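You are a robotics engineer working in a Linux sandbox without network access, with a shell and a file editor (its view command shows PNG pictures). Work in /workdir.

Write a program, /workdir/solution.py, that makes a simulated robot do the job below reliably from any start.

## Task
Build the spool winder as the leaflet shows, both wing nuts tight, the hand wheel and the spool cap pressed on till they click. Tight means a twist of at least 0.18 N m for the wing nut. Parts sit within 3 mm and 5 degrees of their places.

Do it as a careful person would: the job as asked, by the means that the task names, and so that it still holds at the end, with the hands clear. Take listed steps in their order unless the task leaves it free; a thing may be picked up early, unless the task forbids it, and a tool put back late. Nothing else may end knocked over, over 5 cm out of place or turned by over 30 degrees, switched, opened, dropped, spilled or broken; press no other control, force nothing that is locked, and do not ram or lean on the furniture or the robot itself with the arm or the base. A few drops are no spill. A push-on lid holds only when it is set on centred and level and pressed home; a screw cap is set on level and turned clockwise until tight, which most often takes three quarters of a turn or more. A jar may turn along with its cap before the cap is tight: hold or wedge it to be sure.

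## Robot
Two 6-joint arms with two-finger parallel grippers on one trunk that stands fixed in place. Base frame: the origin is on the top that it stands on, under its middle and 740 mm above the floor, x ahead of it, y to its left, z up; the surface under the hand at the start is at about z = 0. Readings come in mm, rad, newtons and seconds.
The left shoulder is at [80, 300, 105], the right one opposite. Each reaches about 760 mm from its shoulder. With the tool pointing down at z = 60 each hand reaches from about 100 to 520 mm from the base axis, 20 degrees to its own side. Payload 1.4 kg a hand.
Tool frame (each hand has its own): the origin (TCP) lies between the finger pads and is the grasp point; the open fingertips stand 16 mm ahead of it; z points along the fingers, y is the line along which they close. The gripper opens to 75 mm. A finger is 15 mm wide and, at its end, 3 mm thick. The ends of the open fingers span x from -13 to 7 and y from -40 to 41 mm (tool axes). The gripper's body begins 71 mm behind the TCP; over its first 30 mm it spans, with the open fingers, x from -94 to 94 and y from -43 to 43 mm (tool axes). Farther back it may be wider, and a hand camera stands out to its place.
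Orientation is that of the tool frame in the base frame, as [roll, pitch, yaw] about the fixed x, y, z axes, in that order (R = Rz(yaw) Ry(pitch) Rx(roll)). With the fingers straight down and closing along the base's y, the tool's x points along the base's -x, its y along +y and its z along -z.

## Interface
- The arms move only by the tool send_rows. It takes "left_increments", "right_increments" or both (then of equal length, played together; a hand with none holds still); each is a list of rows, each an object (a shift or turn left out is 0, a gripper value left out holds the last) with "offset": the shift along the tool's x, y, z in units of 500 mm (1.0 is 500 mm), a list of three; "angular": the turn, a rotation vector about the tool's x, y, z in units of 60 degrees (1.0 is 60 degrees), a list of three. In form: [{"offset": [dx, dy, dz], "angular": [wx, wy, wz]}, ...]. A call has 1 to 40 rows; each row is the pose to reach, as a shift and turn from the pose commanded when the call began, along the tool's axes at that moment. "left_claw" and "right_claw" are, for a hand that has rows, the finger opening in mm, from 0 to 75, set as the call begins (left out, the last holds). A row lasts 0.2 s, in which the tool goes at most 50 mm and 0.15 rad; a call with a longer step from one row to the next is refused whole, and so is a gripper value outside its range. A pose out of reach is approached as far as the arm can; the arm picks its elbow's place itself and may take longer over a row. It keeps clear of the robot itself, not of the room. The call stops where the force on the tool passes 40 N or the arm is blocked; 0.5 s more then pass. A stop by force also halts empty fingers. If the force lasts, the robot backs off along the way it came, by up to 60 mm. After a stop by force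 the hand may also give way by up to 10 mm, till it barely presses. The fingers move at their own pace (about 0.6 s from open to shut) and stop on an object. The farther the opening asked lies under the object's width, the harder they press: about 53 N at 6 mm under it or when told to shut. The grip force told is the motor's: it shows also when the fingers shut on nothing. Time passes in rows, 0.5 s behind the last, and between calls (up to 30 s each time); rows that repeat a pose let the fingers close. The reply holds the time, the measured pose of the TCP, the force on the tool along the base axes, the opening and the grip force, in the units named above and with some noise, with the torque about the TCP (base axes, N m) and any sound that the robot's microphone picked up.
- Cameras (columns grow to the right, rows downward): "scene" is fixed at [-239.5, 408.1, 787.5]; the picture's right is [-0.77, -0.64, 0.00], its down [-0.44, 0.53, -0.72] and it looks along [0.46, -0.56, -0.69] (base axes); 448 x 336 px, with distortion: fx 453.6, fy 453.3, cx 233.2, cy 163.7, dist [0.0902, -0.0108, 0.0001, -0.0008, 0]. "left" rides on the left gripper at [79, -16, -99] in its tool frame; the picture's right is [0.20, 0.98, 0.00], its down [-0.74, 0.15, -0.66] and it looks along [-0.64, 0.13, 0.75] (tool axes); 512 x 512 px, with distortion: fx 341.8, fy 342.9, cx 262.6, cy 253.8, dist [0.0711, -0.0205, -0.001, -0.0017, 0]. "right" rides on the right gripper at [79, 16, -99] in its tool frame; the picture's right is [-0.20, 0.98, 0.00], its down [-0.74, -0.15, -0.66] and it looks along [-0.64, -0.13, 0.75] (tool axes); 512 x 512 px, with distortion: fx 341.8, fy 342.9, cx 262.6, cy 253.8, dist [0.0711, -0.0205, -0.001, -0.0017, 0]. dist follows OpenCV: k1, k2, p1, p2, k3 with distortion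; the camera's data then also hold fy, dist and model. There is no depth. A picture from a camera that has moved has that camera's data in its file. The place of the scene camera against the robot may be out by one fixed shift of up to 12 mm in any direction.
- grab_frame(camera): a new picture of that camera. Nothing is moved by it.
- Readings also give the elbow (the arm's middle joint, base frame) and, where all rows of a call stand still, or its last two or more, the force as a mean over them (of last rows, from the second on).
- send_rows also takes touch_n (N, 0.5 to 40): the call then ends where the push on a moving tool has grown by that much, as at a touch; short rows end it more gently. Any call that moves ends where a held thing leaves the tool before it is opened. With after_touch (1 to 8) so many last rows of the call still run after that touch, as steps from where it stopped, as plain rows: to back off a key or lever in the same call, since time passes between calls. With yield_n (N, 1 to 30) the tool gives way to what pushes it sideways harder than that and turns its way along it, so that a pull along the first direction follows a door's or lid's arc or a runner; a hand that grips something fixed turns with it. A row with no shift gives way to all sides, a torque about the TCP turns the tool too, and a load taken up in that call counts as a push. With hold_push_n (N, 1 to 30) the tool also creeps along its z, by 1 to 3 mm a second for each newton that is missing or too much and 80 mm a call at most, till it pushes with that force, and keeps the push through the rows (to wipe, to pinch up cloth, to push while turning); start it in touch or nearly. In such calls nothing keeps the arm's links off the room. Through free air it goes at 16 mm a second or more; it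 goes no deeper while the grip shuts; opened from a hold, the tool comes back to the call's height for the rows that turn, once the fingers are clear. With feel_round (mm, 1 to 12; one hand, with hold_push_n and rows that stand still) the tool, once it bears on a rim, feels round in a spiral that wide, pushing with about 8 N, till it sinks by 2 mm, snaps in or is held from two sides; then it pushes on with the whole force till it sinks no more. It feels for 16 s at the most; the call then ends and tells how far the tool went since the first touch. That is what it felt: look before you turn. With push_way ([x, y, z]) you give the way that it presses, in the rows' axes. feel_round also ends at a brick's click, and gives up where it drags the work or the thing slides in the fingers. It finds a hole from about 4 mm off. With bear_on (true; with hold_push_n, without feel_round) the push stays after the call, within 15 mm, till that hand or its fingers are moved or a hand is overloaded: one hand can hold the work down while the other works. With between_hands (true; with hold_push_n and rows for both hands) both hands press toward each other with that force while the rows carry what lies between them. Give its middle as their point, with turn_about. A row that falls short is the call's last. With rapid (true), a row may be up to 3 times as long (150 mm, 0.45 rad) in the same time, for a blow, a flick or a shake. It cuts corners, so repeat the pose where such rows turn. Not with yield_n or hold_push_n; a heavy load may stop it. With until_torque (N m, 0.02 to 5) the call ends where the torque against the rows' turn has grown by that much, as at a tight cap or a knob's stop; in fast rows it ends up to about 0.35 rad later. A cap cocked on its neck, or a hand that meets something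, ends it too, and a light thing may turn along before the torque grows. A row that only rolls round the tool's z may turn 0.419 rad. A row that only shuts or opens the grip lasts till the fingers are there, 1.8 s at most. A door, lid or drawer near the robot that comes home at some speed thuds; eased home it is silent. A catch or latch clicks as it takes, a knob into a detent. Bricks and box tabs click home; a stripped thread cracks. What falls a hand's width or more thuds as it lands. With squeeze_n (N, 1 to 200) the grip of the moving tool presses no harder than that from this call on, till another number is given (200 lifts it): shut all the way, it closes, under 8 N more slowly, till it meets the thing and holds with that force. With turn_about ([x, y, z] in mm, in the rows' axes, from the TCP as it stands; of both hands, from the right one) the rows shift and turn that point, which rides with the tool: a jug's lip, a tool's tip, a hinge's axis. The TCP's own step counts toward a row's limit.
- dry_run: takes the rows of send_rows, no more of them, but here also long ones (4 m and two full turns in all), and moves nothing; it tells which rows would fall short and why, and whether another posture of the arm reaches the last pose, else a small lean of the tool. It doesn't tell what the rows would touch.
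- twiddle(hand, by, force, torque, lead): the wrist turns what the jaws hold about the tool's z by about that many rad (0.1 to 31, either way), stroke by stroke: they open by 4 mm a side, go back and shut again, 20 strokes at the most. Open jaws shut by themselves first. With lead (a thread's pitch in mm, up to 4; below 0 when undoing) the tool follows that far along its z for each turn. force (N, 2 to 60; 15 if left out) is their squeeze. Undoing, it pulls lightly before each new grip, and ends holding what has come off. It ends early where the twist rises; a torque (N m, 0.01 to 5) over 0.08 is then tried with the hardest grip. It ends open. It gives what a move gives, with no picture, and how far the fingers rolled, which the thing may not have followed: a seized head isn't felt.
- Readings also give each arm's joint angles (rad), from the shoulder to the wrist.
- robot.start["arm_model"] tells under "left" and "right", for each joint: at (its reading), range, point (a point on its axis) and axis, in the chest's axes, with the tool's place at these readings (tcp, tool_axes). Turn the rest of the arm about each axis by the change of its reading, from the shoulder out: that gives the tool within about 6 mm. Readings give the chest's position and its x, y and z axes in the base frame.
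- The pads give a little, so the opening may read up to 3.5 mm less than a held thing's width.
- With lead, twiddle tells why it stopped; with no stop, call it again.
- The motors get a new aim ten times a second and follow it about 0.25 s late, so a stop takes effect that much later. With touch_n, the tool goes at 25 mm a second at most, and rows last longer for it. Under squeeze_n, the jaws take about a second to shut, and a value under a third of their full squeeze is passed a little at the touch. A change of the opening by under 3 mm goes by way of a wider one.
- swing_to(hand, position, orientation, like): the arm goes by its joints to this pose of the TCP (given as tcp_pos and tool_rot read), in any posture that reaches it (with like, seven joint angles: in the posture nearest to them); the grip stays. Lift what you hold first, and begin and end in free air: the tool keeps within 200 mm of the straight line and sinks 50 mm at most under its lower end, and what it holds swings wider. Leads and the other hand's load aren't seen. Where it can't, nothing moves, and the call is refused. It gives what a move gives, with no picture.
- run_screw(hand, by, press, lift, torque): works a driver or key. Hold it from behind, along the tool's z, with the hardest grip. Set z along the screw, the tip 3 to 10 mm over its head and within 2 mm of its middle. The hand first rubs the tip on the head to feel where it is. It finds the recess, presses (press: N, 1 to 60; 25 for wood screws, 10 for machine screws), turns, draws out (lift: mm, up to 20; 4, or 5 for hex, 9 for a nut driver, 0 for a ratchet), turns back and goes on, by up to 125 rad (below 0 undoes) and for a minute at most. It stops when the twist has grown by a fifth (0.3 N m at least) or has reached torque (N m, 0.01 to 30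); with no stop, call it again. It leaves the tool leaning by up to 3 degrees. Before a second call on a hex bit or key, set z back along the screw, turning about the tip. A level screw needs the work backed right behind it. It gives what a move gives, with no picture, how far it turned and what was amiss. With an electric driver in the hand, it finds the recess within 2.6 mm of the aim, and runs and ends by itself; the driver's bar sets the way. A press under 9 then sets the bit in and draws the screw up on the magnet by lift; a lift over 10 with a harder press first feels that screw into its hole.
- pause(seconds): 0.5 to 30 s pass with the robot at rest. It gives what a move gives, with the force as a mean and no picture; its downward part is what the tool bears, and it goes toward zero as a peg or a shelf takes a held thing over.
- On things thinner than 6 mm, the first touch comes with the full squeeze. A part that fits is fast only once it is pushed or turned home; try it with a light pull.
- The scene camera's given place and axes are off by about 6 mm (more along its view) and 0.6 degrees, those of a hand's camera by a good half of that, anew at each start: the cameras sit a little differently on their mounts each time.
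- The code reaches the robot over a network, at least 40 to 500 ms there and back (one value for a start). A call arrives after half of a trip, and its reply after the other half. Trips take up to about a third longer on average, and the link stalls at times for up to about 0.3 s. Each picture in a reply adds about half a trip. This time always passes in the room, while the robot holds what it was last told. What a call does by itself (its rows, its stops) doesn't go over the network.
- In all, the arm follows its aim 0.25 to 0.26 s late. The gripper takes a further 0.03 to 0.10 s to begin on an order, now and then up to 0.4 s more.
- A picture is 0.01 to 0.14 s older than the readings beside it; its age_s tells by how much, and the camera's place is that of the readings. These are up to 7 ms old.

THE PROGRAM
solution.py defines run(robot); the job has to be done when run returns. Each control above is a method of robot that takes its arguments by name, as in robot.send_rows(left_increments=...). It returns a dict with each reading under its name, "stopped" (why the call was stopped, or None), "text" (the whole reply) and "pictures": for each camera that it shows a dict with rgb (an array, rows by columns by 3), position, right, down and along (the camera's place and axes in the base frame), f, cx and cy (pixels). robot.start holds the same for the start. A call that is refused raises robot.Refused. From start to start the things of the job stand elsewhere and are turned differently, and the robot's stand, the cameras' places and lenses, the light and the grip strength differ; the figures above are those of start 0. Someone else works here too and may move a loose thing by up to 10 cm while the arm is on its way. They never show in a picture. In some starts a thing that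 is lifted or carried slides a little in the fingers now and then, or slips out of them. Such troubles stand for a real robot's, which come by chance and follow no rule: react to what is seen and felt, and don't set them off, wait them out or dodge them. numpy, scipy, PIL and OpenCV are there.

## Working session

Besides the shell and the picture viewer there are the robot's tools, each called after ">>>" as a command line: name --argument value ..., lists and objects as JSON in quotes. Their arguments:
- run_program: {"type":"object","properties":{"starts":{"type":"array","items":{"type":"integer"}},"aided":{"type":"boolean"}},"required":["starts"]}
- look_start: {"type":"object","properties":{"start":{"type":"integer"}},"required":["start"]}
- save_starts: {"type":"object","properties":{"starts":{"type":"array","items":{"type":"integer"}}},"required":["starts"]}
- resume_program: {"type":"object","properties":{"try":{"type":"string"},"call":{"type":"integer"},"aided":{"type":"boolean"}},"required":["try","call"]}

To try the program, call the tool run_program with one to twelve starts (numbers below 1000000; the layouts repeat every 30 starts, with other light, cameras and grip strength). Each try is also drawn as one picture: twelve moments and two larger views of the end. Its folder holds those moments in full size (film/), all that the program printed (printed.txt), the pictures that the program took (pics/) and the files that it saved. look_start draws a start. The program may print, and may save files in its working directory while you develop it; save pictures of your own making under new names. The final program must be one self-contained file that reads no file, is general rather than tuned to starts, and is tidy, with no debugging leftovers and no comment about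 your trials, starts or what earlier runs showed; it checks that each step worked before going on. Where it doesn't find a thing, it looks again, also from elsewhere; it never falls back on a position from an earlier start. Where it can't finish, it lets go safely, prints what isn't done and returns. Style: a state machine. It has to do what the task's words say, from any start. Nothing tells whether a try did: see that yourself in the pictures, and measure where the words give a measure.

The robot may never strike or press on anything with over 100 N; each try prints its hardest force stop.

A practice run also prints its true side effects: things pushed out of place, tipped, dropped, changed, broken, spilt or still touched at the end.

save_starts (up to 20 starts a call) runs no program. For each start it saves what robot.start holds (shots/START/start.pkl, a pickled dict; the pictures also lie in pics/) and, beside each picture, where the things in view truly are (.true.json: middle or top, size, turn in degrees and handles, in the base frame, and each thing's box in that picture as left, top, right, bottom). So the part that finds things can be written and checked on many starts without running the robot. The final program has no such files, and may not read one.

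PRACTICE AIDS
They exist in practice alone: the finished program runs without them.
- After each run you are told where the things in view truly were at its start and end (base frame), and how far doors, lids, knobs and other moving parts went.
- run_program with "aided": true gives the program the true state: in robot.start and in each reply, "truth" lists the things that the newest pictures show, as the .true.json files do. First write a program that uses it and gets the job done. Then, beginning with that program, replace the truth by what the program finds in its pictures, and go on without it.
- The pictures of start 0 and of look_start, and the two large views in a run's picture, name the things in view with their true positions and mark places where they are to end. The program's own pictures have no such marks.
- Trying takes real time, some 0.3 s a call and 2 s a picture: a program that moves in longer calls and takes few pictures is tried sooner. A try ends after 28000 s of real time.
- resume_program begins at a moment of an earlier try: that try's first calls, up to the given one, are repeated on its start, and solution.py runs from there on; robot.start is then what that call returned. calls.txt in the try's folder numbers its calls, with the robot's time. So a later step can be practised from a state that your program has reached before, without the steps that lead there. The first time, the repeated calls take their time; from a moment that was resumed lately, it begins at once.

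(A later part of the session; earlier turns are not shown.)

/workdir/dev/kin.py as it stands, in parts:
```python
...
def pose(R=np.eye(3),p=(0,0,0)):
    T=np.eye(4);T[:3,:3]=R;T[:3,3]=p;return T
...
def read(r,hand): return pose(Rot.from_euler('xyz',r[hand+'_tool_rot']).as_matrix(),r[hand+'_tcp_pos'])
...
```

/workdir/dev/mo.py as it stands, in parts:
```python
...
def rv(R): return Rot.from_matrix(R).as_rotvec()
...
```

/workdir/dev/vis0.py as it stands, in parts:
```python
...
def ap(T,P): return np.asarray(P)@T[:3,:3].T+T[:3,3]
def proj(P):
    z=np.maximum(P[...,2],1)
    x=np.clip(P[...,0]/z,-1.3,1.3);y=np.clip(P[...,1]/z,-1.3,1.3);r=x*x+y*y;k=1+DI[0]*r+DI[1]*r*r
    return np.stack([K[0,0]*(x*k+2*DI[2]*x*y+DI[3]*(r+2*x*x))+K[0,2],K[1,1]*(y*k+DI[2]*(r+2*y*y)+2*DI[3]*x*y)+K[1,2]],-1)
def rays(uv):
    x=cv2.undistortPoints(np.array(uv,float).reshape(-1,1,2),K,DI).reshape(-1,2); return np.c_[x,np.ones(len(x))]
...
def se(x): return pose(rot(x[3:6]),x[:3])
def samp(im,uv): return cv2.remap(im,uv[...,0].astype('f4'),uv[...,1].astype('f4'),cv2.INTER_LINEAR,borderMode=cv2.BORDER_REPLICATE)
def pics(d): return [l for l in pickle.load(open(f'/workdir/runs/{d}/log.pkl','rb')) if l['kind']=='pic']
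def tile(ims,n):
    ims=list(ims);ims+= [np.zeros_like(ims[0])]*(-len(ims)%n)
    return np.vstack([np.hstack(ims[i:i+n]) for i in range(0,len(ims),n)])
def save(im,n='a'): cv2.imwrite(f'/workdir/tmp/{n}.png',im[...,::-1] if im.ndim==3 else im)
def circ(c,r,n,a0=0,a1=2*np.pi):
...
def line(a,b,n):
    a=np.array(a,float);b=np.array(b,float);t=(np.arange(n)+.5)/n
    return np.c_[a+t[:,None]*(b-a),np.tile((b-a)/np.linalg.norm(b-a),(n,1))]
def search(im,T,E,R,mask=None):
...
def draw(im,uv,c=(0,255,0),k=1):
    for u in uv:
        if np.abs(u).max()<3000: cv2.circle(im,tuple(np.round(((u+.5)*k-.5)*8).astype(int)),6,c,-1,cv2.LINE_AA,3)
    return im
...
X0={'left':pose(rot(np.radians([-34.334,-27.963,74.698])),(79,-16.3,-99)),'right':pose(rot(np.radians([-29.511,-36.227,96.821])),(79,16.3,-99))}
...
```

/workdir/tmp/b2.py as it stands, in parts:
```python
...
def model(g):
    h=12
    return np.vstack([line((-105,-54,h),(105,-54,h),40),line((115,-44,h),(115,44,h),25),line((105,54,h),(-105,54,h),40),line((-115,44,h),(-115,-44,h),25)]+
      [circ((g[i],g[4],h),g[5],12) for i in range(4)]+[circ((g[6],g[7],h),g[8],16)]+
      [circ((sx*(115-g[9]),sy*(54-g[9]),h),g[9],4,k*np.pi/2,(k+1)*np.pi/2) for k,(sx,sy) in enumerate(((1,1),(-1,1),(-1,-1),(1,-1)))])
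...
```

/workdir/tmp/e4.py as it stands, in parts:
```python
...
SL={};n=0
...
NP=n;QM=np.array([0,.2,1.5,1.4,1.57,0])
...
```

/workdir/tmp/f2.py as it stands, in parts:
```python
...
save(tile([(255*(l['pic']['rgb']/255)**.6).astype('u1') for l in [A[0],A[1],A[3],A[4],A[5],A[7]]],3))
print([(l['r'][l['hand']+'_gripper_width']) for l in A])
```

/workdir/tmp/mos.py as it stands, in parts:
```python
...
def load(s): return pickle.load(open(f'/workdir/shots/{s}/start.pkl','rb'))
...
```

View /workdir/tmp/a.png

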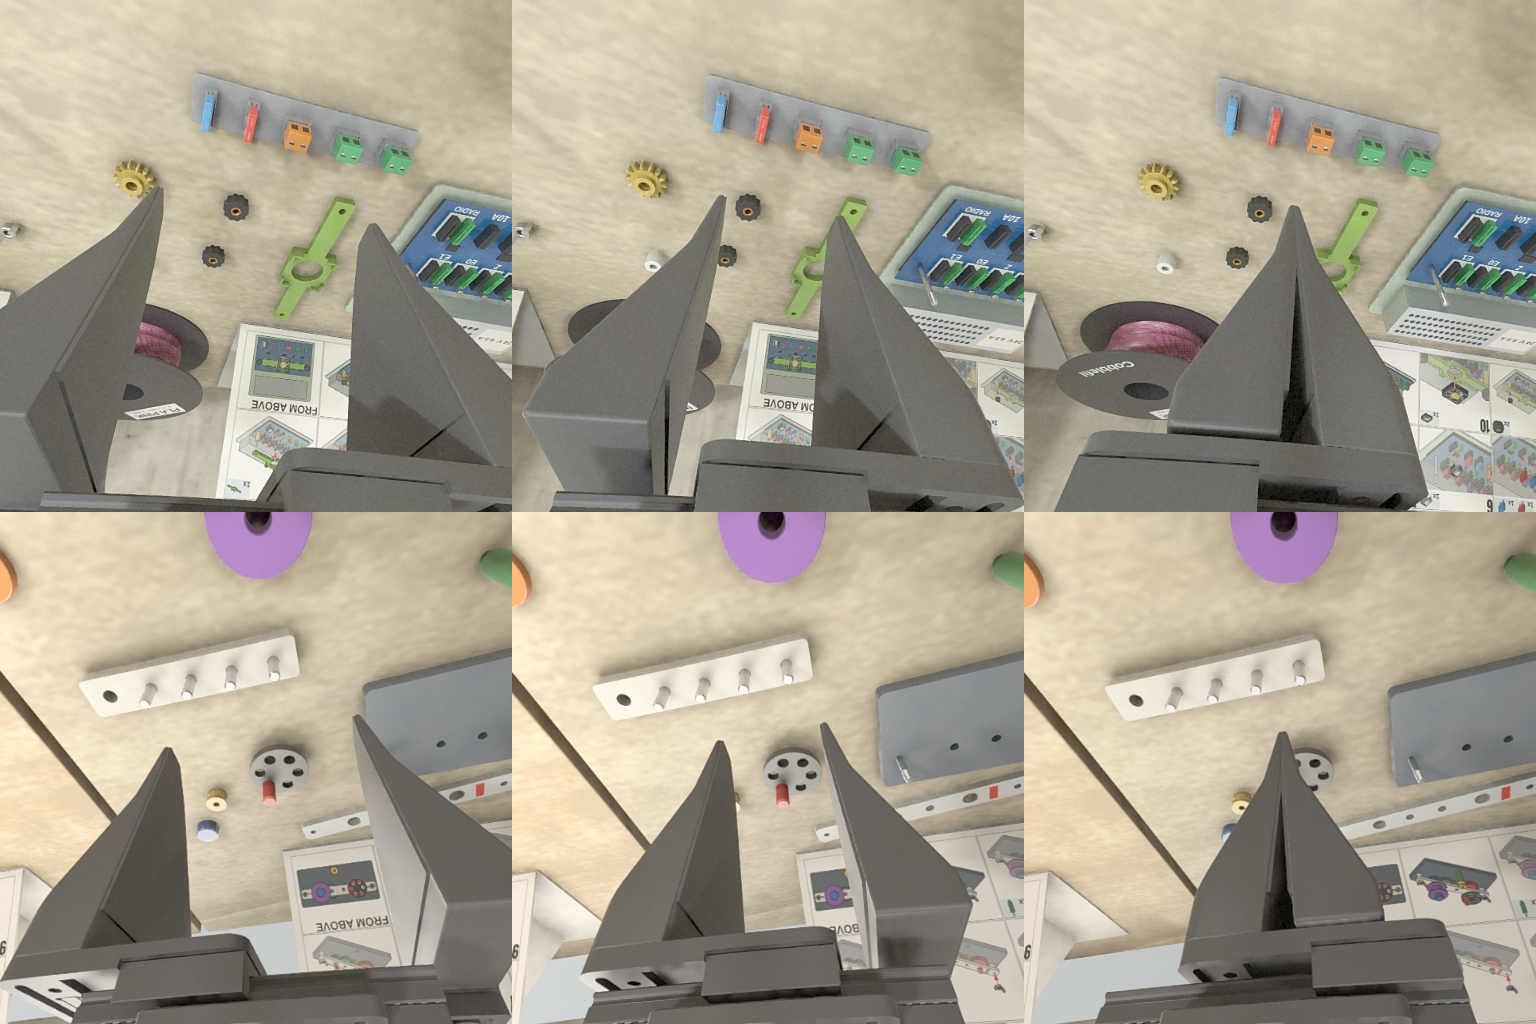

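```bash
cd /workdir && cat > tmp/f3.py <<'E'
import sys; sys.path.insert(0,'dev');sys.path.insert(0,'tmp')
from e4 import *
D={}
for st in range(12):
    A=pics(f'009_start{st}');x=pickle.load(open(f'tmp/C{st}.pkl','rb'))[1]
    for o,h in enumerate(('left','right')):
        c=x[o*NP:][:NP][SL['cam']];X=pose(rot(c[3:])@X0[h][:3,:3],X0[h][:3,3]+c[:3])
        S=[l['pic']['rgb'] for l in A if l['tag']=='survey' and l['hand']==h]
        D[st,h]=dict(X=X,mean=np.mean(S,0).astype('u1'),F=[l['pic']['rgb'] for l in A if l['tag']=='finger' and l['hand']==h])
        g=D[st,h]['mean'].mean(2);m=g<.62*np.median(g[100:160]);m[:140]=0
        tips=[]
        for a,b in((100,256),(256,430)):
            v,u=np.nonzero(m[:,a:b]);k=v<=v.min()+2;tips.append((u[k].mean()+a,v.min()))
        r=rays(tips)@X[:3,:3].T;P=X[:3,3]+r*((16-X[2,3])/r[:,2])[:,None]
        print(st,h,c[:3]@X0[h][:3,:3],P.mean(0),P[1]-P[0])
pickle.dump(D,open('tmp/fing.pkl','wb'))
E
python3 tmp/f3.py
```

```text
0 left [-1.8  1.8  9.1] [ 2.8 -0.1 16. ] [ 0.7 82.2  0. ]
0 right [ 0.7 -4.  -4.2] [ 5.   0.2 16. ] [-0.2 79.1  0. ]
1 left [ 3.5 -2.7 -7.4] [ 6.2 -0.2 16. ] [-0.4 78.  -0. ]
1 right [ 1.6 -1.3 -1.9] [ 5.7  0.5 16. ] [-0.5 78.5 -0. ]
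2 left [-0.2  0.  -2.6] [ 4.7  0.  16. ] [ 0.2 79.4 -0. ]
2 right [-1.6 -0.3 -8.1] [ 5.2  0.5 16. ] [ 0.1 78.7  0. ]
3 left [-2.5 -0.6 -3. ] [ 5.5  0.1 16. ] [-0.  78.7 -0. ]
3 right [-3.2  0.3 -2.1] [ 5.4  0.6 16. ] [-0.4 78.9  0. ]
4 left [-3.5 -1.8  1.4] [ 5.7 -0.1 16. ] [-0.  78.7  0. ]
4 right [ 1.2 -0.9 -5.9] [ 5.6  0.  16. ] [ 0.  78.8  0. ]
5 left [ 2.7 -0.2 -0.3] [ 6.  -0.2 16. ] [-0.3 78.  -0. ]
5 right [ 3.6 -0.1  5.4] [ 4.7  0.1 16. ] [ 0.1 80.  -0. ]
6 left [ 1.1  0.2 -0.3] [ 6.4 -0.4 16. ] [ 0. 78. -0.]
6 right [-2.9  0.7 -3.2] [ 5.2  0.2 16. ] [-0.1 79.5 -0. ]
7 left [ 2.9 -1.2  0.4] [ 5.5  0.3 16. ] [-0.3 78.5  0. ]
7 right [-1.9 -2.4  0.5] [ 5.7  0.5 16. ] [-0.2 78.8 -0. ]
8 left [-2.2 -0.2 -6.3] [ 6.6 -0.3 16. ] [ 0.2 77.5  0. ]
8 right [-0.9 -2.1 -3.4] [ 5.1  0.1 16. ] [ 0.1 79.3  0. ]
9 left [-4.7  2.6  2.7] [ 5.6 -0.5 16. ] [ 0.3 78.7 -0. ]
9 right [ 0.4 -3.4  0.9] [ 6.4  0.5 16. ] [ 0.1 78.1  0. ]
10 left [ 0.7 -5.1 -0.2] [ 5.6 -0.2 16. ] [-0.5 78.1 -0. ]
10 right [ 1.2 -4.6 -4.5] [ 4.9 -0.3 16. ] [ 0.4 79.5  0. ]
11 left [0.7 2.1 1.5] [ 6.   0.2 16. ] [-0.1 78.3  0. ]
11 right [ 4.5 -0.   0.8] [ 3.6 -0.3 16. ] [ 0.1 81.2  0. ]
```

```bash
cd /workdir && cat > tmp/f4.py <<'E'
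import sys; sys.path.insert(0,'dev');sys.path.insert(0,'tmp')
from vis0 import *
D=pickle.load(open('tmp/fing.pkl','rb'));ims=[]
for st,h in((7,'left'),(7,'right')):
  d=D[st,h]
  for s in(1,-1):
    x,z=np.meshgrid(np.arange(-45,45,.25),np.arange(-80,25,.25));P=np.dstack([x,0*x+s*37.5,z])
    im=samp((255*(d['mean']/255)**.5).astype('u1'),proj(ap(inv(d['X']),P)))
    im[::40,::4]=(255,0,0);im[::4,20::40]=(255,0,0);im[320,:]=im[:,180]=(0,255,0);ims.append(im)
save(tile(ims,4))
E
python3 tmp/f4.py
```

```text
(no output)
```

View /workdir/tmp/a.png

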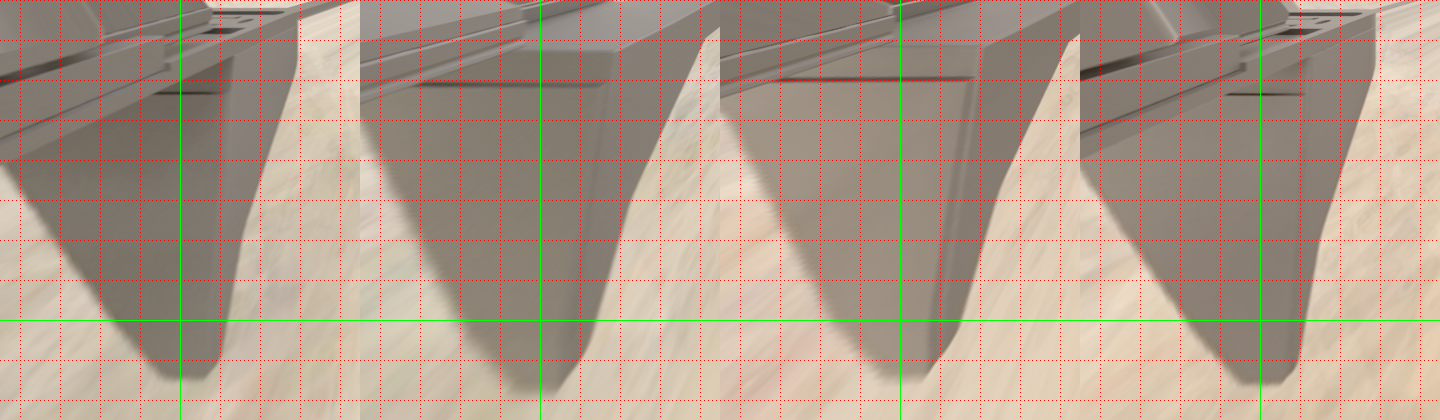

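```bash
cd /workdir && cat > tmp/f5.py <<'E'
import sys; sys.path.insert(0,'dev');sys.path.insert(0,'tmp')
from vis0 import *
D=pickle.load(open('tmp/fing.pkl','rb'));keys=list(D)
# segments: (x,y offset,z) pairs ; z fixed
S0=np.array([[(-7,0,13),(-33,0,-25)],[(6,3.3,7),(9,7,-15)],[(10,11,-25),(13,20,-45)],[(-3,0,16),(3,0,16)],[(5,.5,16),(5,1.5,16)]],float);NS=[16,10,8,3,2]
def edges(S,w):
    return np.vstack([line((a+(0,w/2,0))*(1,s,1),(b+(0,w/2,0))*(1,s,1),n) for s in(1,-1) for (a,b),n in zip(S,NS)])
free=np.zeros(S0.shape,bool);free[:3,:,:2]=1;free[4,:,0]=1
def un(x): S=S0.copy();S[free]+=x[:free.sum()];return S,x[free.sum():].reshape(-1,6)
x=np.zeros(free.sum()+6*24)
I={k:[(75,D[k]['mean'].astype('f4')),(40,D[k]['F'][1].astype('f4')),(10,D[k]['F'][2].astype('f4'))] for k in keys}
for R in (12,8,4,2,2):
    S,c=un(x);O={k:[search(im,inv(D[k]['X']@se(ci)),edges(S,w),R) for w,im in I[k]] for k,ci in zip(keys,c)}
    for k in keys: ok=O[k][2][2].reshape(2,-1);ok[:,:16]=0;ok[:,34:37]=0; O[k][1][2].reshape(2,-1)[int(k[1]=='left'),:16]=0
    def res(x):
        S,c=un(x);r=[];E={w:edges(S,w)[:,:3] for w in(75,40,10)}
        for k,ci in zip(keys,c):
            T=inv(D[k]['X']@se(ci))
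            for (w,im),(q,n,ok) in zip(I[k],O[k]): r.append(((proj(ap(T,E[w]))-q)*n).sum(1)*ok)
        r=np.concatenate(r);r=np.sign(r)*np.sqrt(np.log1p((r/(R/5))**2))*(R/5)/.5
        return np.r_[r,(c/np.array([.4,.7,2,.003,.003,.003])).ravel(),x[:free.sum()]/5]
    o=least_squares(res,x,x_scale='jac',max_nfev=8);x=o.x;print(R,np.median(np.abs(o.fun[o.fun!=0]))*.5)
S,c=un(x);print(S);print(c.mean(0)*[1,1,1,1e3,1e3,1e3],c.std(0)*[1,1,1,1e3,1e3,1e3])
XX={k:D[k]['X']@se(ci) for k,ci in zip(keys,c)};pickle.dump(XX,open('tmp/XX.pkl','wb'))
for h in X0:
    d=np.array([np.r_[(inv(X0[h])@XX[k])[:3,3],1e3*rv((inv(X0[h])@XX[k])[:3,:3])] for k in keys if k[1]==h]);print(h,d.mean(0),d.std(0))
ims=[]
for k,j in (((0,'left'),0),((3,'right'),1)):
    w,im=I[k][j];ims.append(draw(cv2.resize(im.astype('u1'),None,fx=2,fy=2),proj(ap(inv(XX[k]),edges(S,w)[:,:3])),k=2)[340:800,100:900])
save(tile(ims,2))
E
python3 tmp/f5.py
```

```text
12 0.7100008571927967
8 0.12700685745155493
4 0.11669343135251245
2 0.09974612807191238
2 0.09935548792587898
[[[ -8.19  -0.41  13.  ]
  [-43.2    1.77 -25.  ]]

 [[  5.37   4.45   7.  ]
  [  5.55   8.48 -15.  ]]

 [[  5.65  13.37 -25.  ]
  [  5.61  21.79 -45.  ]]

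 [[ -3.     0.    16.  ]
  [  3.     0.    16.  ]]

 [[  5.16   0.5   16.  ]
  [  5.62   1.5   16.  ]]]
[-0.13 -0.12  0.86  0.09  0.25  0.28] [0.33 0.79 1.11 0.65 1.56 2.39]
left [-0.39 -0.37  0.14  0.1  -1.21  1.34] [2.38 1.94 5.07 2.88 3.6  2.97]
right [ 0.09 -1.79 -0.99  0.4   1.58 -0.52] [2.34 1.65 3.81 3.38 3.43 2.91]
```

View /workdir/tmp/a.png

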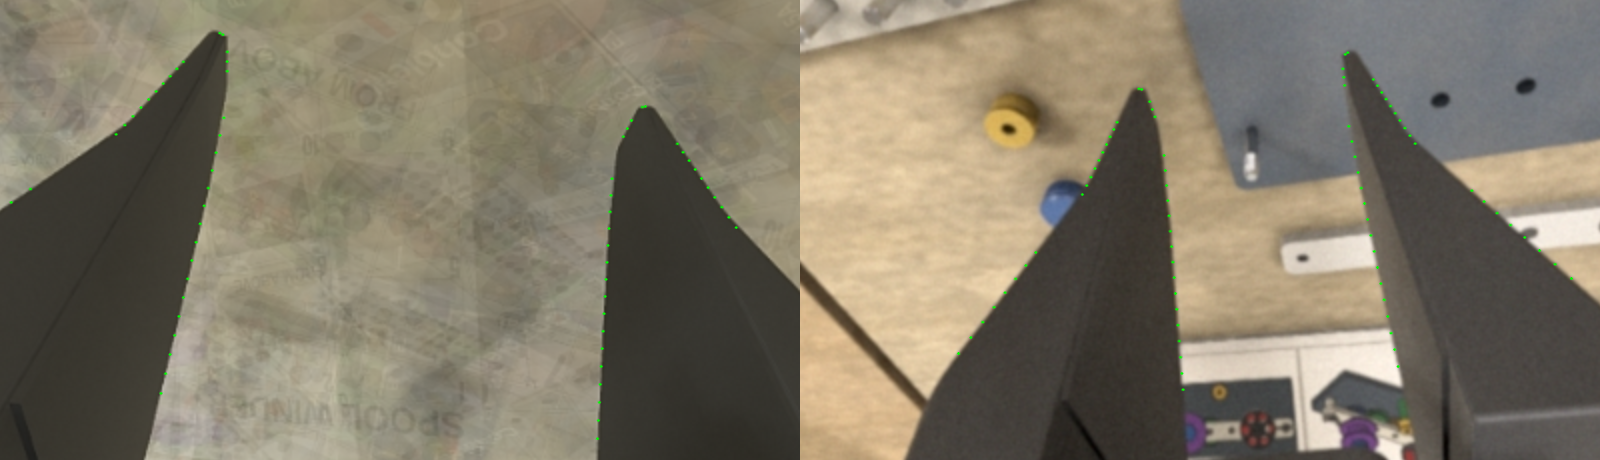

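```bash
cd /workdir && mkdir -p src && python3 - <<'E'
import pickle
s=pickle.load(open('shots/0/start.pkl','rb'))
print(s.keys());p=s['pictures']['left'];print({k:v for k,v in p.items() if k!='rgb'})
print(s['arm_model']['right'])
E
cat > src/a_geometry.py <<'E'
"""Builds the spool winder of the leaflet with two soft arms and their hand cameras.

The arms first calibrate themselves on the grain of the bench. Each part is then
found, picked up, measured in the fingers, lined up with its seat and pressed home.
Lengths are in mm, angles in rad, forces in N; poses are 4 x 4 matrices.
"""
from dataclasses import dataclass, field, replace
from functools import lru_cache
from itertools import product

import cv2
import numpy as np
from scipy.spatial.transform import Rotation

# ---------------------------------------------------------------- geometry

UP = np.array([0.0, 0.0, 1.0])
DOWN = np.diag([-1.0, 1.0, -1.0])
DEG = np.pi / 180


def rot(vector):
    return cv2.Rodrigues(np.array(vector, float))[0]


def rotvec(matrix):
    return Rotation.from_matrix(matrix[:3, :3]).as_rotvec()


def rx(angle):
    c, s = np.cos(angle), np.sin(angle)
    return np.array([[1, 0, 0], [0, c, -s], [0, s, c]])


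def ry(angle):
    c, s = np.cos(angle), np.sin(angle)
    return np.array([[c, 0, s], [0, 1, 0], [-s, 0, c]])


def rz(angle):
    c, s = np.cos(angle), np.sin(angle)
    return np.array([[c, -s, 0], [s, c, 0], [0, 0, 1]])


def pose(rotation, position=(0, 0, 0)):
    result = np.eye(4)
    result[:3, :3] = rotation
    result[:3, 3] = position
    return result


def shift(x=0.0, y=0.0, z=0.0):
    return pose(np.eye(3), (x, y, z))


def upright(x, y, z=0.0, yaw=0.0):
    return pose(rz(yaw), (x, y, z))


def twist(six):
    return pose(rot(six[3:]), six[:3])


def inverse(frame):
    return pose(frame[:3, :3].T, -frame[:3, :3].T @ frame[:3, 3])


def apply(frame, points):
    return np.asarray(points) @ frame[:3, :3].T + frame[:3, 3]


def yaw_of(frame):
    return np.arctan2(frame[1, 0], frame[0, 0])


def wrap(angle, period=2 * np.pi):
    return (angle + period / 2) % period - period / 2


def norm(vectors):
    return np.linalg.norm(vectors, axis=-1)


def unit(vectors):
    return vectors / (norm(vectors)[..., None] + 1e-12)


# ---------------------------------------------------------------- kinematics

SIDE = {"left": 1.0, "right": -1.0}
ROOT = {hand: np.array([60.0, 300.0 * side, 0.0]) for hand, side in SIDE.items()}
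JOINT_LOW = np.array([-2.583, -1.536, 0.35, -1.536, 0.035, -2.059])
JOINT_HIGH = np.array([3.019, 2.059, 3.054, 1.536, 3.107, 2.059])
FLANGE_TO_TOOL = pose(DOWN, (-44, 0, -166.25))
LINK_MASS = np.array([0.0, 1.4, 1.0, 0.45, 0.4, 0.7])
LINK_CENTRE = np.array([(0, 0, 0), (0, 0, 132), (122, 0, 55), (20, 0, -55), (0, 0, -35), (-15, 0, -85)])
GEAR_GIVE = np.array([0, 0.0005, 0.0005, 0.015, 0.015, 0])


def links(hand, q):
    """Frames of the six links, relative to the foot of the arm."""
    side = SIDE[hand]
    frames = [pose(rz(-side * q[0]), (0, 0, 105))]
    for step in (pose(ry(q[1]), (20, 0, 0)),
                 pose(ry(q[2] - np.pi / 2), (0, 0, 264)),
                 pose(ry(q[3] - np.pi / 2), (245, 0, 60)),
                 pose(rx(side * (q[4] - np.pi / 2)), (0, 0, -74)),
                 pose(rz(side * q[5]))):
        frames.append(frames[-1] @ step)
    return np.array(frames)


def joint_axes(hand, frames):
    side = SIDE[hand]
    local = [(0, 0, -side), (0, 1, 0), (0, 1, 0), (0, 1, 0), (side, 0, 0), (0, 0, side)]
    return np.einsum("jab,jb->ja", frames[:, :3, :3], local)


def forward(hand, q):
    """Tool pose as the robot reckons it from its motors."""
    return shift(*ROOT[hand]) @ links(hand, q)[-1] @ FLANGE_TO_TOOL


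def backward(hand, tool):
    """Joint angles for a tool pose, or None beyond the length of the arm."""
    side = SIDE[hand]
    flange = tool @ inverse(FLANGE_TO_TOOL)
    wrist = flange[:3, 3] - ROOT[hand] - 105 * UP
    bearing = np.arctan2(wrist[1], wrist[0])
    m = rz(-bearing) @ flange[:3, :3]
    pitch = np.arctan2(m[0, 2], m[2, 2])
    out = np.hypot(wrist[0], wrist[1]) - 20 + 74 * np.sin(pitch)
    high = wrist[2] + 74 * np.cos(pitch)
    upper, fore = 264, np.hypot(245, 60)
    cosine = (out ** 2 + high ** 2 - upper ** 2 - fore ** 2) / (2 * upper * fore)
    if abs(cosine) > 1:
        return None
    bend = np.arccos(cosine)
    shoulder = np.arctan2(out, high) - np.arctan2(fore * np.sin(bend), upper + fore * cosine)
    elbow = bend + np.arctan2(60, 245)
    return np.array([-side * bearing, shoulder, elbow, pitch - shoulder - elbow + np.pi,
                     np.pi / 2 - side * np.arcsin(np.clip(m[1, 2], -1, 1)),
                     side * np.arctan2(m[1, 0], m[1, 1])])


def jacobian(hand, q):
    frames = links(hand, q)
    axes = joint_axes(hand, frames)
    arms = (frames[-1] @ FLANGE_TO_TOOL)[:3, 3] - frames[:, :3, 3]
    return np.vstack([np.cross(axes, arms).T, axes.T])


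def sag(hand, q):
    """How far the weight of the arm turns each joint beyond its motor."""
    frames = links(hand, q)
    origins = frames[:, :3, 3]
    centres = np.einsum("jab,jb->ja", frames[:, :3, :3], LINK_CENTRE) + origins
    beyond = np.triu(np.ones((6, 6))) * LINK_MASS
    lever = beyond @ centres - beyond.sum(1)[:, None] * origins
    axes = joint_axes(hand, frames)
    return GEAR_GIVE * 0.00981 * (lever[:, 0] * axes[:, 1] - lever[:, 1] * axes[:, 0])


def read_joints(reply, hand):
    """Joint angles, sharpened with the less noisy reading of the tool pose."""
    q = np.delete(reply[hand + "_joint angles"], 2)
    tool = forward(hand, q)
    turned = Rotation.from_euler("xyz", reply[hand + "_tool_rot"]).as_matrix() @ tool[:3, :3].T
    miss = np.r_[reply[hand + "_tcp_pos"] - tool[:3, 3], rotvec(turned)]
    weight = 1 / np.repeat([0.08, 0.001], 3)
    system = np.vstack([jacobian(hand, q) * weight[:, None], np.eye(6) / 0.0007])
    return q + np.linalg.lstsq(system, np.r_[miss * weight, np.zeros(6)], rcond=None)[0]


E
cat > src/b_camera.py <<'E'
# ---------------------------------------------------------------- cameras

CAMERA_MOUNT = {"left": pose(rot(np.radians([-34.334, -27.963, 74.698])), (79, -16.3, -99)),
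                "right": pose(rot(np.radians([-29.511, -36.227, 96.821])), (79, 16.3, -99))}
FULLY_OPEN = 75.0
# Straight stretches of a finger's outline (tool axes, y from its pad) and how many points to use on each.
FINGER_EDGES = [((-8.2, -0.4, 13), (-43.2, 1.8, -25), 16), ((5.4, 4.45, 7), (5.55, 8.5, -15), 10),
                ((5.65, 13.4, -25), (5.6, 21.8, -45), 8), ((-3, 0, 16), (3, 0, 16), 3),
                ((5.2, 0.5, 16), (5.6, 1.5, 16), 2)]
FINGER_OUTLINE = np.array([(5.5, 0, 16), (5.5, 2.8, 16), (5.5, 4.5, 7), (5.5, 8.5, -14), (5.5, 15.5, -30),
                           (5.5, 22, -45), (5.5, 30, -62), (5.5, 30, -75), (-30, 3, -68), (-62, 3, -45),
                           (-43, 1.8, -25), (-24, 0.5, -4), (-5.5, -0.5, 16)])
PALM_ROW = 405
BENCH_COLOUR = np.array([0.80, 0.70, 0.53], np.float32)


def sample(image, pixels, how=cv2.INTER_LINEAR):
    """Image values at pixel places of any shape; zero outside the image."""
    flat = np.asarray(pixels, np.float32).reshape(-1, 2)
    rows = np.resize(flat, (len(flat) // 512 + 1, 512, 2))
    values = cv2.remap(image, rows, None, how).reshape((-1,) + image.shape[2:])
    return values[:len(flat)].reshape(pixels.shape[:-1] + image.shape[2:])


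class View:
    """One picture of a hand camera, with the place it was taken from."""

    def __init__(self, picture, hand, q, opening):
        self.rgb, self.hand, self.q, self.opening = np.asarray(picture["rgb"], np.uint8), hand, q, opening
        self.focal = np.array([picture["f"], picture.get("fy", picture["f"])])
        self.middle = np.array([picture["cx"], picture["cy"]])
        self.distortion = np.array(picture.get("dist", np.zeros(5)), float)
        self.tool = self.camera = self.clear = self.gain = None

    def locate(self, model):
        """Takes the camera's place and colour balance from the arm model and masks the fingers."""
        self.tool, self.gain = model.tool(self.q), model.gain
        self.camera = self.tool @ model.camera_mount
        fingers = np.zeros(self.rgb.shape[:2], np.uint8)
        for side in (1, -1):
            outline = (FINGER_OUTLINE + (0, self.opening / 2, 0)) * (1, side, 1)
            cv2.fillPoly(fingers, [self.project(apply(self.tool, outline)).round().astype(np.int32)], 1)
        fingers[PALM_ROW:] = fingers[0] = fingers[:, 0] = fingers[:, -1] = 1
        self.clear = 1 - cv2.dilate(fingers, np.ones((7, 7), np.uint8))
        return self

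    @property
    def eye(self):
        return self.camera[:3, 3]

    def project(self, points):
        local = (np.asarray(points) - self.eye) @ self.camera[:3, :3]
        depth = np.maximum(local[..., 2], 1e-3)
        x, y = np.clip(local[..., 0] / depth, -1.3, 1.3), np.clip(local[..., 1] / depth, -1.3, 1.3)
        k1, k2, p1, p2 = self.distortion[:4]
        r2 = x * x + y * y
        scale = 1 + k1 * r2 + k2 * r2 * r2
        bent = np.stack([x * scale + 2 * p1 * x * y + p2 * (r2 + 2 * x * x),
                         y * scale + p1 * (r2 + 2 * y * y) + 2 * p2 * x * y], -1)
        return bent * self.focal + self.middle

    def rays(self, pixels):
        bent = (np.array(pixels, float).reshape(-1, 1, 2) - self.middle) / self.focal
        straight = cv2.undistortPoints(bent, np.eye(3), self.distortion).reshape(-1, 2)
        return np.c_[straight, np.ones(len(straight))] @ self.camera[:3, :3].T

    def on_level(self, pixels, z):
        rays = self.rays(pixels)
        return self.eye + rays * ((z - self.eye[2]) / np.minimum(rays[:, 2:], -1e-3))

    def sees(self, pixels):
        return sample(self.clear, pixels, cv2.INTER_NEAREST) > 0

    def colours(self):
        """The picture, balanced so that white is about (1, 1, 1)."""
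        return self.rgb * self.gain


def find_edges(image, pixels, normals, reach):
    """Offset along each normal of the strongest nearby step in the image, and its height."""
    steps = np.arange(-reach - 1, reach + 1.01, 0.5)
    along = normals[:, None, ::-1] * (1, -1)
    scan = pixels[:, None] + steps[:, None] * normals[:, None]
    profile = sample(image, np.array([scan - along, scan, scan + along])).mean(0)
    profile = profile.reshape(len(pixels), len(steps), -1)
    slope = norm(profile[:, 2:] - profile[:, :-2])
    peaks = slope[:, 1:-1] * (slope[:, 1:-1] >= np.maximum(slope[:, :-2], slope[:, 2:]))
    best = np.argmax(peaks * (1 - 0.4 * (steps[2:-2] / reach) ** 2), 1)
    before, peak, after = (slope[np.arange(len(best)), best + i] for i in range(3))
    fraction = np.clip(0.5 * (before - after) / np.minimum(before - 2 * peak + after, -1e-6), -1, 1)
    return steps[best + 2] + 0.5 * fraction, peaks[np.arange(len(best)), best]


def edge_normals(view, points, tangents):
    pixels = view.project(points)
    return pixels, unit(view.project(points + 0.05 * tangents) - pixels)[:, ::-1] * (-1, 1)


# ---------------------------------------------------------------- self-calibration

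# Spread of the unknowns of one arm: joint offsets, camera mount, foot of the arm.
MODEL_SPREAD = np.array([0.04] * 6 + [2.4, 2.4, 4.5, 0.004, 0.004, 0.004] + [1, 1, 3, 0.02, 0.02, 1e-6])
PLAY_SPREAD = np.array([2.3, 0.7, 0.7, 2.0, 1.5, 1.5]) * 1e-3


class ArmModel:
    """Maps motor angles to where the tool and its camera really are, and back."""

    def __init__(self, hand, errors=np.zeros(len(MODEL_SPREAD)), gain=None):
        self.hand, self.errors, self.gain = hand, errors, gain
        self.camera_mount = CAMERA_MOUNT[hand] @ twist(errors[6:12])
        self.foot = shift(*ROOT[hand]) @ twist(errors[12:]) @ shift(*-ROOT[hand])

    def tool(self, q):
        return self.foot @ forward(self.hand, q + self.errors[:6] + sag(self.hand, q))

    def camera(self, q):
        return self.tool(q) @ self.camera_mount

    def joints(self, tool):
        q = backward(self.hand, inverse(self.foot) @ tool)
        return None if q is None else q - self.errors[:6] - sag(self.hand, q - self.errors[:6])


def bench_gain(views):
    """Channel gains that give the bench, which fills most pictures, its usual colour."""
    pixels = np.concatenate([view.rgb[:200:4, ::4].reshape(-1, 3) for view in views]) + 1.0
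    wood = pixels[pixels[:, 0] > 1.15 * pixels[:, 2]]
    return (BENCH_COLOUR / np.median(wood, 0)).astype(np.float32)


def finger_evidence(views):
    """Normal equations for the camera mount, from the outline of the open fingers."""
    view = views[0]
    image = np.mean([v.rgb for v in views], 0, dtype=np.float32)
    points, tangents = [], []
    for side, (start, end, count) in product((1, -1), FINGER_EDGES):
        start, end = (np.array([start, end]) + (0, view.opening / 2, 0)) * (1, side, 1)
        points.extend(start + (end - start) * (i + 0.5) / count for i in range(count))
        tangents.extend([unit(end - start)] * count)

    def seen_as(errors):
        return view.camera @ inverse(CAMERA_MOUNT[view.hand] @ twist(errors))

    errors = np.zeros(6)
    for reach in (32, 24, 12, 5, 3, 2):
        frame = seen_as(errors)
        pixels, normals = edge_normals(view, apply(frame, points), tangents @ frame[:3, :3].T)
        offset, _ = find_edges(image, pixels, normals, reach)
        slopes = np.array([((view.project(apply(seen_as(errors + 1e-5 * e), points)) - pixels) * normals).sum(1)
                           for e in np.eye(6)]) / 1e-5
        weight = 1 / (1 + (4 * offset / reach) ** 2) / 0.6 ** 2
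        matrix, vector = (slopes * weight) @ slopes.T, slopes @ (weight * (offset + errors @ slopes))
        errors = np.linalg.solve(matrix + np.diag(MODEL_SPREAD[6:12] ** -2), vector)
    return matrix, vector


def grain_features(view):
    """Keypoints of the wood grain: places on the bench, camera rays and descriptors."""
    half = 260
    corner = view.eye[:2] + 200 * view.camera[:2, 2] - half
    coarse = np.arange(1.5, 2 * half, 4)
    ground = np.dstack(np.meshgrid(corner[0] + coarse, corner[1] + coarse, 0.0))
    size = (2 * half, 2 * half)
    pixels = cv2.resize(view.project(ground).astype(np.float32), size)
    near = cv2.resize(norm(ground - view.eye), size) < 2 * view.eye[2]
    colours = view.colours()
    tint = -np.diff(np.log(cv2.GaussianBlur(colours, (0, 0), 1.2) / BENCH_COLOUR + 0.02), axis=2)
    wood = sample(view.clear * (norm(tint) < 0.14), pixels, cv2.INTER_NEAREST) * near
    wood = cv2.erode(wood, np.ones((5, 5), np.uint8))
    grey = np.log(sample(colours.mean(2), pixels) + 0.02) * wood
    mean = cv2.GaussianBlur(grey, (0, 0), 8) / (cv2.GaussianBlur(wood.astype(np.float32), (0, 0), 8) + 1e-4)
    grain = np.clip(128 + 1200 * (grey - mean) * wood, 0, 255).astype(np.uint8)
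    inner = cv2.erode(wood, np.ones((11, 11), np.uint8))
    x, y, width, height = cv2.boundingRect(wood)
    if min(width, height) < 30:
        return None
    detector = cv2.SIFT_create(1000, sigma=2.0, enable_precise_upscale=True)
    keys, descriptors = detector.detectAndCompute(grain[y:y + height, x:x + width], inner[y:y + height, x:x + width])
    if len(keys) < 20:
        return None
    places = corner + (x, y) + np.array([key.pt for key in keys])
    return places, apply(inverse(view.camera), np.c_[places, np.zeros(len(places))]), descriptors


def grain_matches(first, second):
    """Pairs of camera rays that meet the same spot of the bench."""
    (places_a, rays_a, looks_a), (places_b, rays_b, looks_b) = first, second
    if norm(places_a.mean(0) - places_b.mean(0)) > 380:
        return None
    a, b = places_a.astype(np.float32), places_b.astype(np.float32)
    near = (a * a).sum(1)[:, None] + (b * b).sum(1) - 2 * a @ b.T < 110 ** 2
    unlike = 2 * 512 ** 2 - 2 * (looks_a @ looks_b.T) * near
    rows, partner = np.arange(len(a)), unlike.argmin(1)
    best = unlike[rows, partner]
    unlike[rows, partner] = np.inf
    good = np.flatnonzero((best < 0.6 * unlike.min(1)) & (best < 1e5))
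    if len(good) < 12:
        return None
    mapping, agree = cv2.findHomography(a[good], b[partner[good]], cv2.RANSAC, 1.5, maxIters=300)
    if mapping is None or agree.sum() < 12:
        return None
    good = good[agree.ravel() > 0]
    good = good[np.linspace(0, len(good) - 1, min(len(good), 25)).astype(int)]
    return rays_a[good], rays_b[partner[good]]


def transfer_error(camera_a, camera_b, rays_a, rays_b):
    """Miss, in camera b, of the bench spots that camera a sees, and its slope by both camera poses."""
    rays = rays_a @ camera_a[:3, :3].T
    reach = -rays * (camera_a[2, 3] / rays[:, 2:])
    slide = np.dstack([np.broadcast_to(np.eye(2), (len(rays), 2, 2)), -rays[:, :2] / rays[:, 2:]])
    spot_slope = np.dstack([slide, np.cross(reach[:, None], slide)])
    sight = camera_a[:3, 3] + reach - camera_b[:3, 3]
    local = sight @ camera_b[:3, :3]
    seen = local[:, :2] / local[:, 2:]
    lens = (camera_b[:3, :2].T - seen[:, :, None] * camera_b[:3, 2]) / local[:, 2, None, None]
    slope = np.dstack([lens[:, :, :2] @ spot_slope, -lens, -np.cross(sight[:, None], lens)])
    return (seen - rays_b[:, :2] / rays_b[:, 2:]).ravel(), slope.reshape(-1, 12)


def camera_slope(model, q):
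    """Shift and turn of the camera for a unit of each unknown of the arm."""
    camera, columns = model.camera(q), []
    for nudge in 1e-6 * np.eye(len(model.errors)):
        moved = ArmModel(model.hand, model.errors + nudge).camera(q)
        turn = moved[:3, :3] @ camera[:3, :3].T
        columns.append(np.r_[moved[:3, 3] - camera[:3, 3], turn[2, 1], turn[0, 2], turn[1, 0]])
    return np.array(columns).T / 1e-6


def calibrate(views):
    """Arm models under which all pictures agree on the bench; also the median miss in pixels."""
    size = len(MODEL_SPREAD)
    span = {hand: slice(i * size, (i + 1) * size) for i, hand in enumerate(SIDE)}
    play = [slice(2 * size + 6 * i, 2 * size + 6 * i + 6) for i in range(len(views))]
    prior = np.diag(np.r_[MODEL_SPREAD, MODEL_SPREAD, np.tile(PLAY_SPREAD, len(views))] ** -2)
    pull, gains = np.zeros(len(prior)), {}
    for hand in SIDE:
        own = [view for view in views if view.hand == hand]
        gains[hand] = bench_gain(own)
        own[0].locate(ArmModel(hand))
        mount = slice(span[hand].start + 6, span[hand].start + 12)
        matrix, pull[mount] = finger_evidence(own)
        prior[mount, mount] += matrix

    def models_for(unknowns):
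        return {hand: ArmModel(hand, unknowns[span[hand]], gains[hand]) for hand in SIDE}

    unknowns = np.linalg.solve(prior, pull)
    models = models_for(unknowns)
    features = [grain_features(view.locate(models[view.hand])) for view in views]
    pairs = {(i, j): grain_matches(features[i], features[j])
             for i in range(len(views)) for j in range(i) if features[i] and features[j]}
    pairs = {key: rays for key, rays in pairs.items() if rays}
    focal, slopes, misses = views[0].focal[0], np.zeros((len(views), 6, len(prior))), []
    for tolerance in (20, 7, 2.5, 1.0, 0.7, 0.7):
        cameras = [models[view.hand].camera(view.q + unknowns[play[i]]) for i, view in enumerate(views)]
        if tolerance > 5:
            for i, view in enumerate(views):
                slopes[i, :, span[view.hand]] = camera_slope(models[view.hand], view.q)
                slopes[i, :, play[i]] = slopes[i, :, span[view.hand]][:, :6]
        matrix, vector, misses = prior.copy(), pull - prior @ unknowns, [np.inf]
        for (i, j), (rays_i, rays_j) in pairs.items():
            there, slope_there = transfer_error(cameras[i], cameras[j], rays_i, rays_j)
            back, slope_back = transfer_error(cameras[j], cameras[i], rays_j, rays_i)
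            miss = focal * np.r_[there, back]
            slope = focal * np.vstack([slope_there, np.roll(slope_back, 6, 1)])
            weight = 4 / (1 + (miss / tolerance) ** 2)
            chain = np.vstack([slopes[i], slopes[j]])
            matrix += chain.T @ ((slope.T * weight) @ slope) @ chain
            vector -= chain.T @ (slope.T @ (weight * miss))
            misses.extend(np.abs(miss))
        unknowns = unknowns + np.linalg.solve(matrix, vector)
        models = models_for(unknowns)
    for i, view in enumerate(views):
        view.q = view.q + unknowns[play[i]]
        view.locate(models[view.hand])
    return models, np.median(misses)


E
cat > dev/lib.py <<'E'
import os,glob,pickle,time,sys
os.environ.setdefault('OPENBLAS_NUM_THREADS','1')
for _f in sorted(glob.glob('/workdir/src/*.py')): exec(compile(open(_f).read(),_f,'exec'))
np.set_printoptions(precision=2,suppress=True,linewidth=190)
def pics(d): return [l for l in pickle.load(open(f'/workdir/runs/{d}/log.pkl','rb')) if l['kind']=='pic']
def toview(l): return View(l['pic'],l['hand'],read_joints(l['r'],l['hand']),l['r'][l['hand']+'_gripper_width'])
def tile(ims,n):
    ims=list(ims);ims+= [np.zeros_like(ims[0])]*(-len(ims)%n)
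    return np.vstack([np.hstack(ims[i:i+n]) for i in range(0,len(ims),n)])
def save(im,n='a'): cv2.imwrite(f'/workdir/tmp/{n}.png',im[...,::-1] if im.ndim==3 else im)
def truth(L):
    th={}
    for l in L:
        for t in l.get('truth') or []: th[(t['name'],tuple(t.get('centre',t.get('top'))))]=t
    return list(th.values())
def crop(v,centre,r,n=256,pts=(),text=None,flip=False):
    c=v.project(np.array(centre,float)) if len(centre)==3 else np.array(centre,float);k=n/2/r
    im=cv2.warpAffine(np.clip(v.colours()*230,0,255).astype('u1'),np.array([[1/k,0,c[0]-r],[0,1/k,c[1]-r]]),(n,n),flags=cv2.INTER_CUBIC|cv2.WARP_INVERSE_MAP)
    for P,col in zip(pts,[(0,255,0),(255,0,255),(0,255,255),(255,0,0)]):
        for u in (P-c+r)*k:
            if np.abs(u).max()<3000: cv2.circle(im,tuple(np.round(u*8).astype(int)),6,col,-1,cv2.LINE_AA,3)
    if flip: im=np.ascontiguousarray(im[::-1,::-1])
    if text: cv2.putText(im,text,(2,12),0,.42,(0,0,0),3,cv2.LINE_AA);cv2.putText(im,text,(2,12),0,.42,(255,255,255),1,cv2.LINE_AA)
    return im
def load(st): return pickle.load(open(f'/workdir/tmp/S{st}.pkl','rb'))
E
cat > tmp/g1.py <<'E'
import sys; sys.path.insert(0,'dev')
from lib import *
for st in range(12):
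    A=pics(f'009_start{st}');V=[toview(l) for l in A if l['tag']=='survey'];t=time.process_time()
    M,miss=calibrate(V);print(st,'%.1fs %.2f'%(time.process_time()-t,miss),*[np.round(M[h].errors*np.where(MODEL_SPREAD<.5,1e3,1),1)[:-1] for h in M],1/M['left'].gain,sep='\n   ')
    pickle.dump((V,M,truth(A)),open(f'tmp/S{st}.pkl','wb'))
E
python3 tmp/g1.py | paste - - - - | cut -c1-260
```

```text
dict_keys(['stopped', 'text', 't', 'left_tcp_pos', 'left_tool_rot', 'left_force', 'left_torque', 'left_gripper_width', 'left_gripper_force', 'left_joint angles', 'left_elbow', 'right_tcp_pos', 'right_tool_rot', 'right_force', 'right_torque', 'right_gripper_width', 'right_gripper_force', 'right_joint angles', 'right_elbow', 'chest position', 'chest axes', 'pictures', 'arm_model'])
{'position': array([319.5, 279. , 219.3]), 'right': array([-0.2054,  0.9787, -0.0056]), 'down': array([0.7469, 0.1604, 0.6453]), 'along': array([ 0.6324,  0.1283, -0.7639]), 'f': 341.8, 'cx': 262.6, 'cy': 253.8, 'fy': 342.9, 'dist': array([ 0.0711, -0.0205, -0.001 , -0.0017,  0.    ]), 'model': 'radial', 'age_s': 0.022}
{'at': [0.00855, 0.45815, 0.0, 1.28858, 1.42768, 1.56277, 0.00908], 'range': [[-2.58309, 3.01942], [-1.53589, 2.05949], [0.0, 0.0], [0.03491, 3.05433], [-1.53589, 1.53589], [0.03491, 3.10669], [-2.05949, 2.05949]], 'point': [[60.0, -300.0, -40.9], [80.0, -299.8, 0.0], [80.0, -299.8, 0.0], [196.8, -298.8, 236.8], [448.5, -296.7, 253.0], [485.5, -296.4, 177.7], [444.9, -296.4, 143.8]], 'axis': [[0.0, 0.0, 1.0], [-0.0085, 1.0, 0.0], [0.0, 0.0, 0.0], [-0.0085, 1.0, 0.0], [-0.0085, 1.0, 0.0], [-0.9994, -0.0085, 0.0328], [-0.0329, 0.0078, -0.9994]], 'slides': [False, False, False, False, False, False, False], 'tcp': [396.6, -295.4, 14.3], 'tool_axes': [[-0.9995, 0.0006, 0.0329], [0.0009, 1.0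, 0.0077], [-0.0329, 0.0078, -0.9994]]}
0	   7.1s 0.25	   [ 29.8  -5.4   0.1 -76.2   2.8  41.3  -1.   -1.1  13.1   1.6  -6.6   3.6  -0.1   0.6   1.9   2.1  -4.2]	   [-41.4   1.6  -4.2   7.1 -28.9  14.3   0.7  -4.5  -3.3   1.6   1.   -1.8   0.1  -0.6  -1.8  -3.9 -10.5]
   [222.5  232.86 243.4 ]	1	   7.0s 0.32	   [-37.8  15.5 -17.6  33.9 -28.   39.2   3.5  -2.2  -7.6  -0.5  -0.4  -2.2   0.1   1.3  -5.2   2.2 -22.7]
   [ 26.6   9.8   0.5 -53.8 -11.1 -13.3   1.3  -1.1  -1.6  -3.2   0.4  -4.8  -0.1  -1.3  -0.7   0.5 -23.5]	   [203.75 204.29 196.23]	2	   7.2s 0.25
   [  5.6   4.7  -8.7  -9.9  38.8 -49.4  -0.   -0.7  -1.   -2.3  -2.3   4.8   0.   -2.7  -0.1  -0.8 -11.3]	   [  7.2  14.6  -6.1 -30.6   0.8 -11.3  -1.7  -0.6  -7.9   3.1  -2.8  -2.   -0.    2.7  -1.3   0.5 -24.6]	   [168.75 168.57 166.04]	3
   7.4s 0.27	   [-16.4   6.7  -5.9  43.7 -20.7 -88.4  -2.5  -0.6  -2.1  -5.7  -2.9   3.5   0.   -1.5  -2.5  -0.9 -13.5]	   [ 23.4   9.3  -8.   17.9  33.5  11.   -3.7   0.1  -1.   -4.4  -2.6  -3.5  -0.    1.5  -1.2   3.7 -15. ]	   [237.5  241.43 252.83]
4	   7.1s 0.27	   [ 14.2   8.1  -1.9 -15.8  28.1 -24.7  -3.2  -2.    2.1  -4.7  -3.4   5.4  -0.   -1.9  -1.5  -3.3 -21. ]	   [  1.8   7.5  -7.6   1.8  15.9  -7.4   1.3  -1.   -5.2   6.   -2.4  -3.4   0.    1.9  -2.    1.5 -16.4]
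   [215.   212.86 209.43]	5	   6.9s 0.21	   [ 16.6   6.5 -11.8 -52.   27.4 -25.3   2.4   0.2  -1.1  -2.7   2.   -0.1  -0.    0.1  -1.2   0.4 -15.5]
   [-14.8   5.1  -6.5 -30.5 -22.8  38.8   3.2  -1.    6.9  -3.4   6.9   2.4   0.   -0.1  -1.   -2.  -14.1]	   [216.25 227.14 239.62]	6	   6.7s 0.23
   [ 40.9  11.4  -7.  -11.1  10.5 -46.1   1.3   0.7  -0.4  -0.5  -7.3  -1.5  -0.1  -0.1  -0.8  -0.6 -20. ]	   [-37.4  -4.5  -7.3  98.4 -13.4  10.1  -3.2   0.2  -1.5   0.2   4.8  -1.2   0.1   0.1  -6.6   1.2  -5.3]	   [225.   235.71 250.94]	7
   6.1s 0.31	   [ -0.7  11.4  -4.5  39.7  23.6 -54.3   2.6  -1.    0.6   3.   -1.1  -0.8   0.   -1.   -3.5   1.6 -21.9]	   [  7.    9.6  -9.9  24.   -6.5  45.9  -2.4  -2.5   0.9   2.1   3.7   0.2  -0.    1.   -3.6  -0.5 -17.7]	   [255.   251.43 258.49]
8	   6.9s 0.22	   [ -9.8  -0.4  -9.4  41.1  -3.6  56.1  -2.    0.6  -7.   -2.4 -10.   -2.6   0.    0.4  -3.7  -0.2  -8.1]	   [ 18.6   5.5 -11.6  18.7  24.7  -0.7  -0.8  -2.6  -1.9  -1.1   4.7   4.4  -0.   -0.4  -2.3   0.6 -11.1]
   [221.25 231.43 237.74]	9	   7.1s 0.29	   [ -4.4   5.4   3.1  47.3  10.9  80.9  -4.2   2.6   3.3   2.1  -2.5   5.1   0.    0.6  -2.7   1.1 -17.7]
   [ 11.6  -1.1  -0.   36.6  19.6  58.3   0.4  -2.8   1.   -5.4   4.9   4.9  -0.   -0.6  -3.6   1.2 -11.9]	   [227.5  234.29 243.4 ]	10	   6.2s 0.25
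   [  7.4   3.1 -14.2  14.9   9.7  38.2   0.6  -5.   -0.1  -2.1   2.5   0.1  -0.1   1.8  -3.2  -0.1 -10.9]	   [-21.2  11.5   5.9   3.6 -48.6  45.6   1.7  -5.3  -3.   -3.8  -2.2   1.2   0.1  -1.8  -2.4  -3.1 -27.7]	   [218.75 210.   209.43]	11
   7.1s 0.27	   [ -7.3  -0.1 -11.1  21.8 -10.5  32.6   0.4   2.4   1.3   1.6  -2.9  -1.7   0.    2.6  -2.9   3.1  -7.3]	   [  7.6  14.6   3.9 -17.1 -11.6  44.1   4.2  -2.1   3.9  -0.8   4.6  -1.7  -0.   -2.6  -0.7  -0.3 -26.6]	   [197.5  202.86 200.  ]
```

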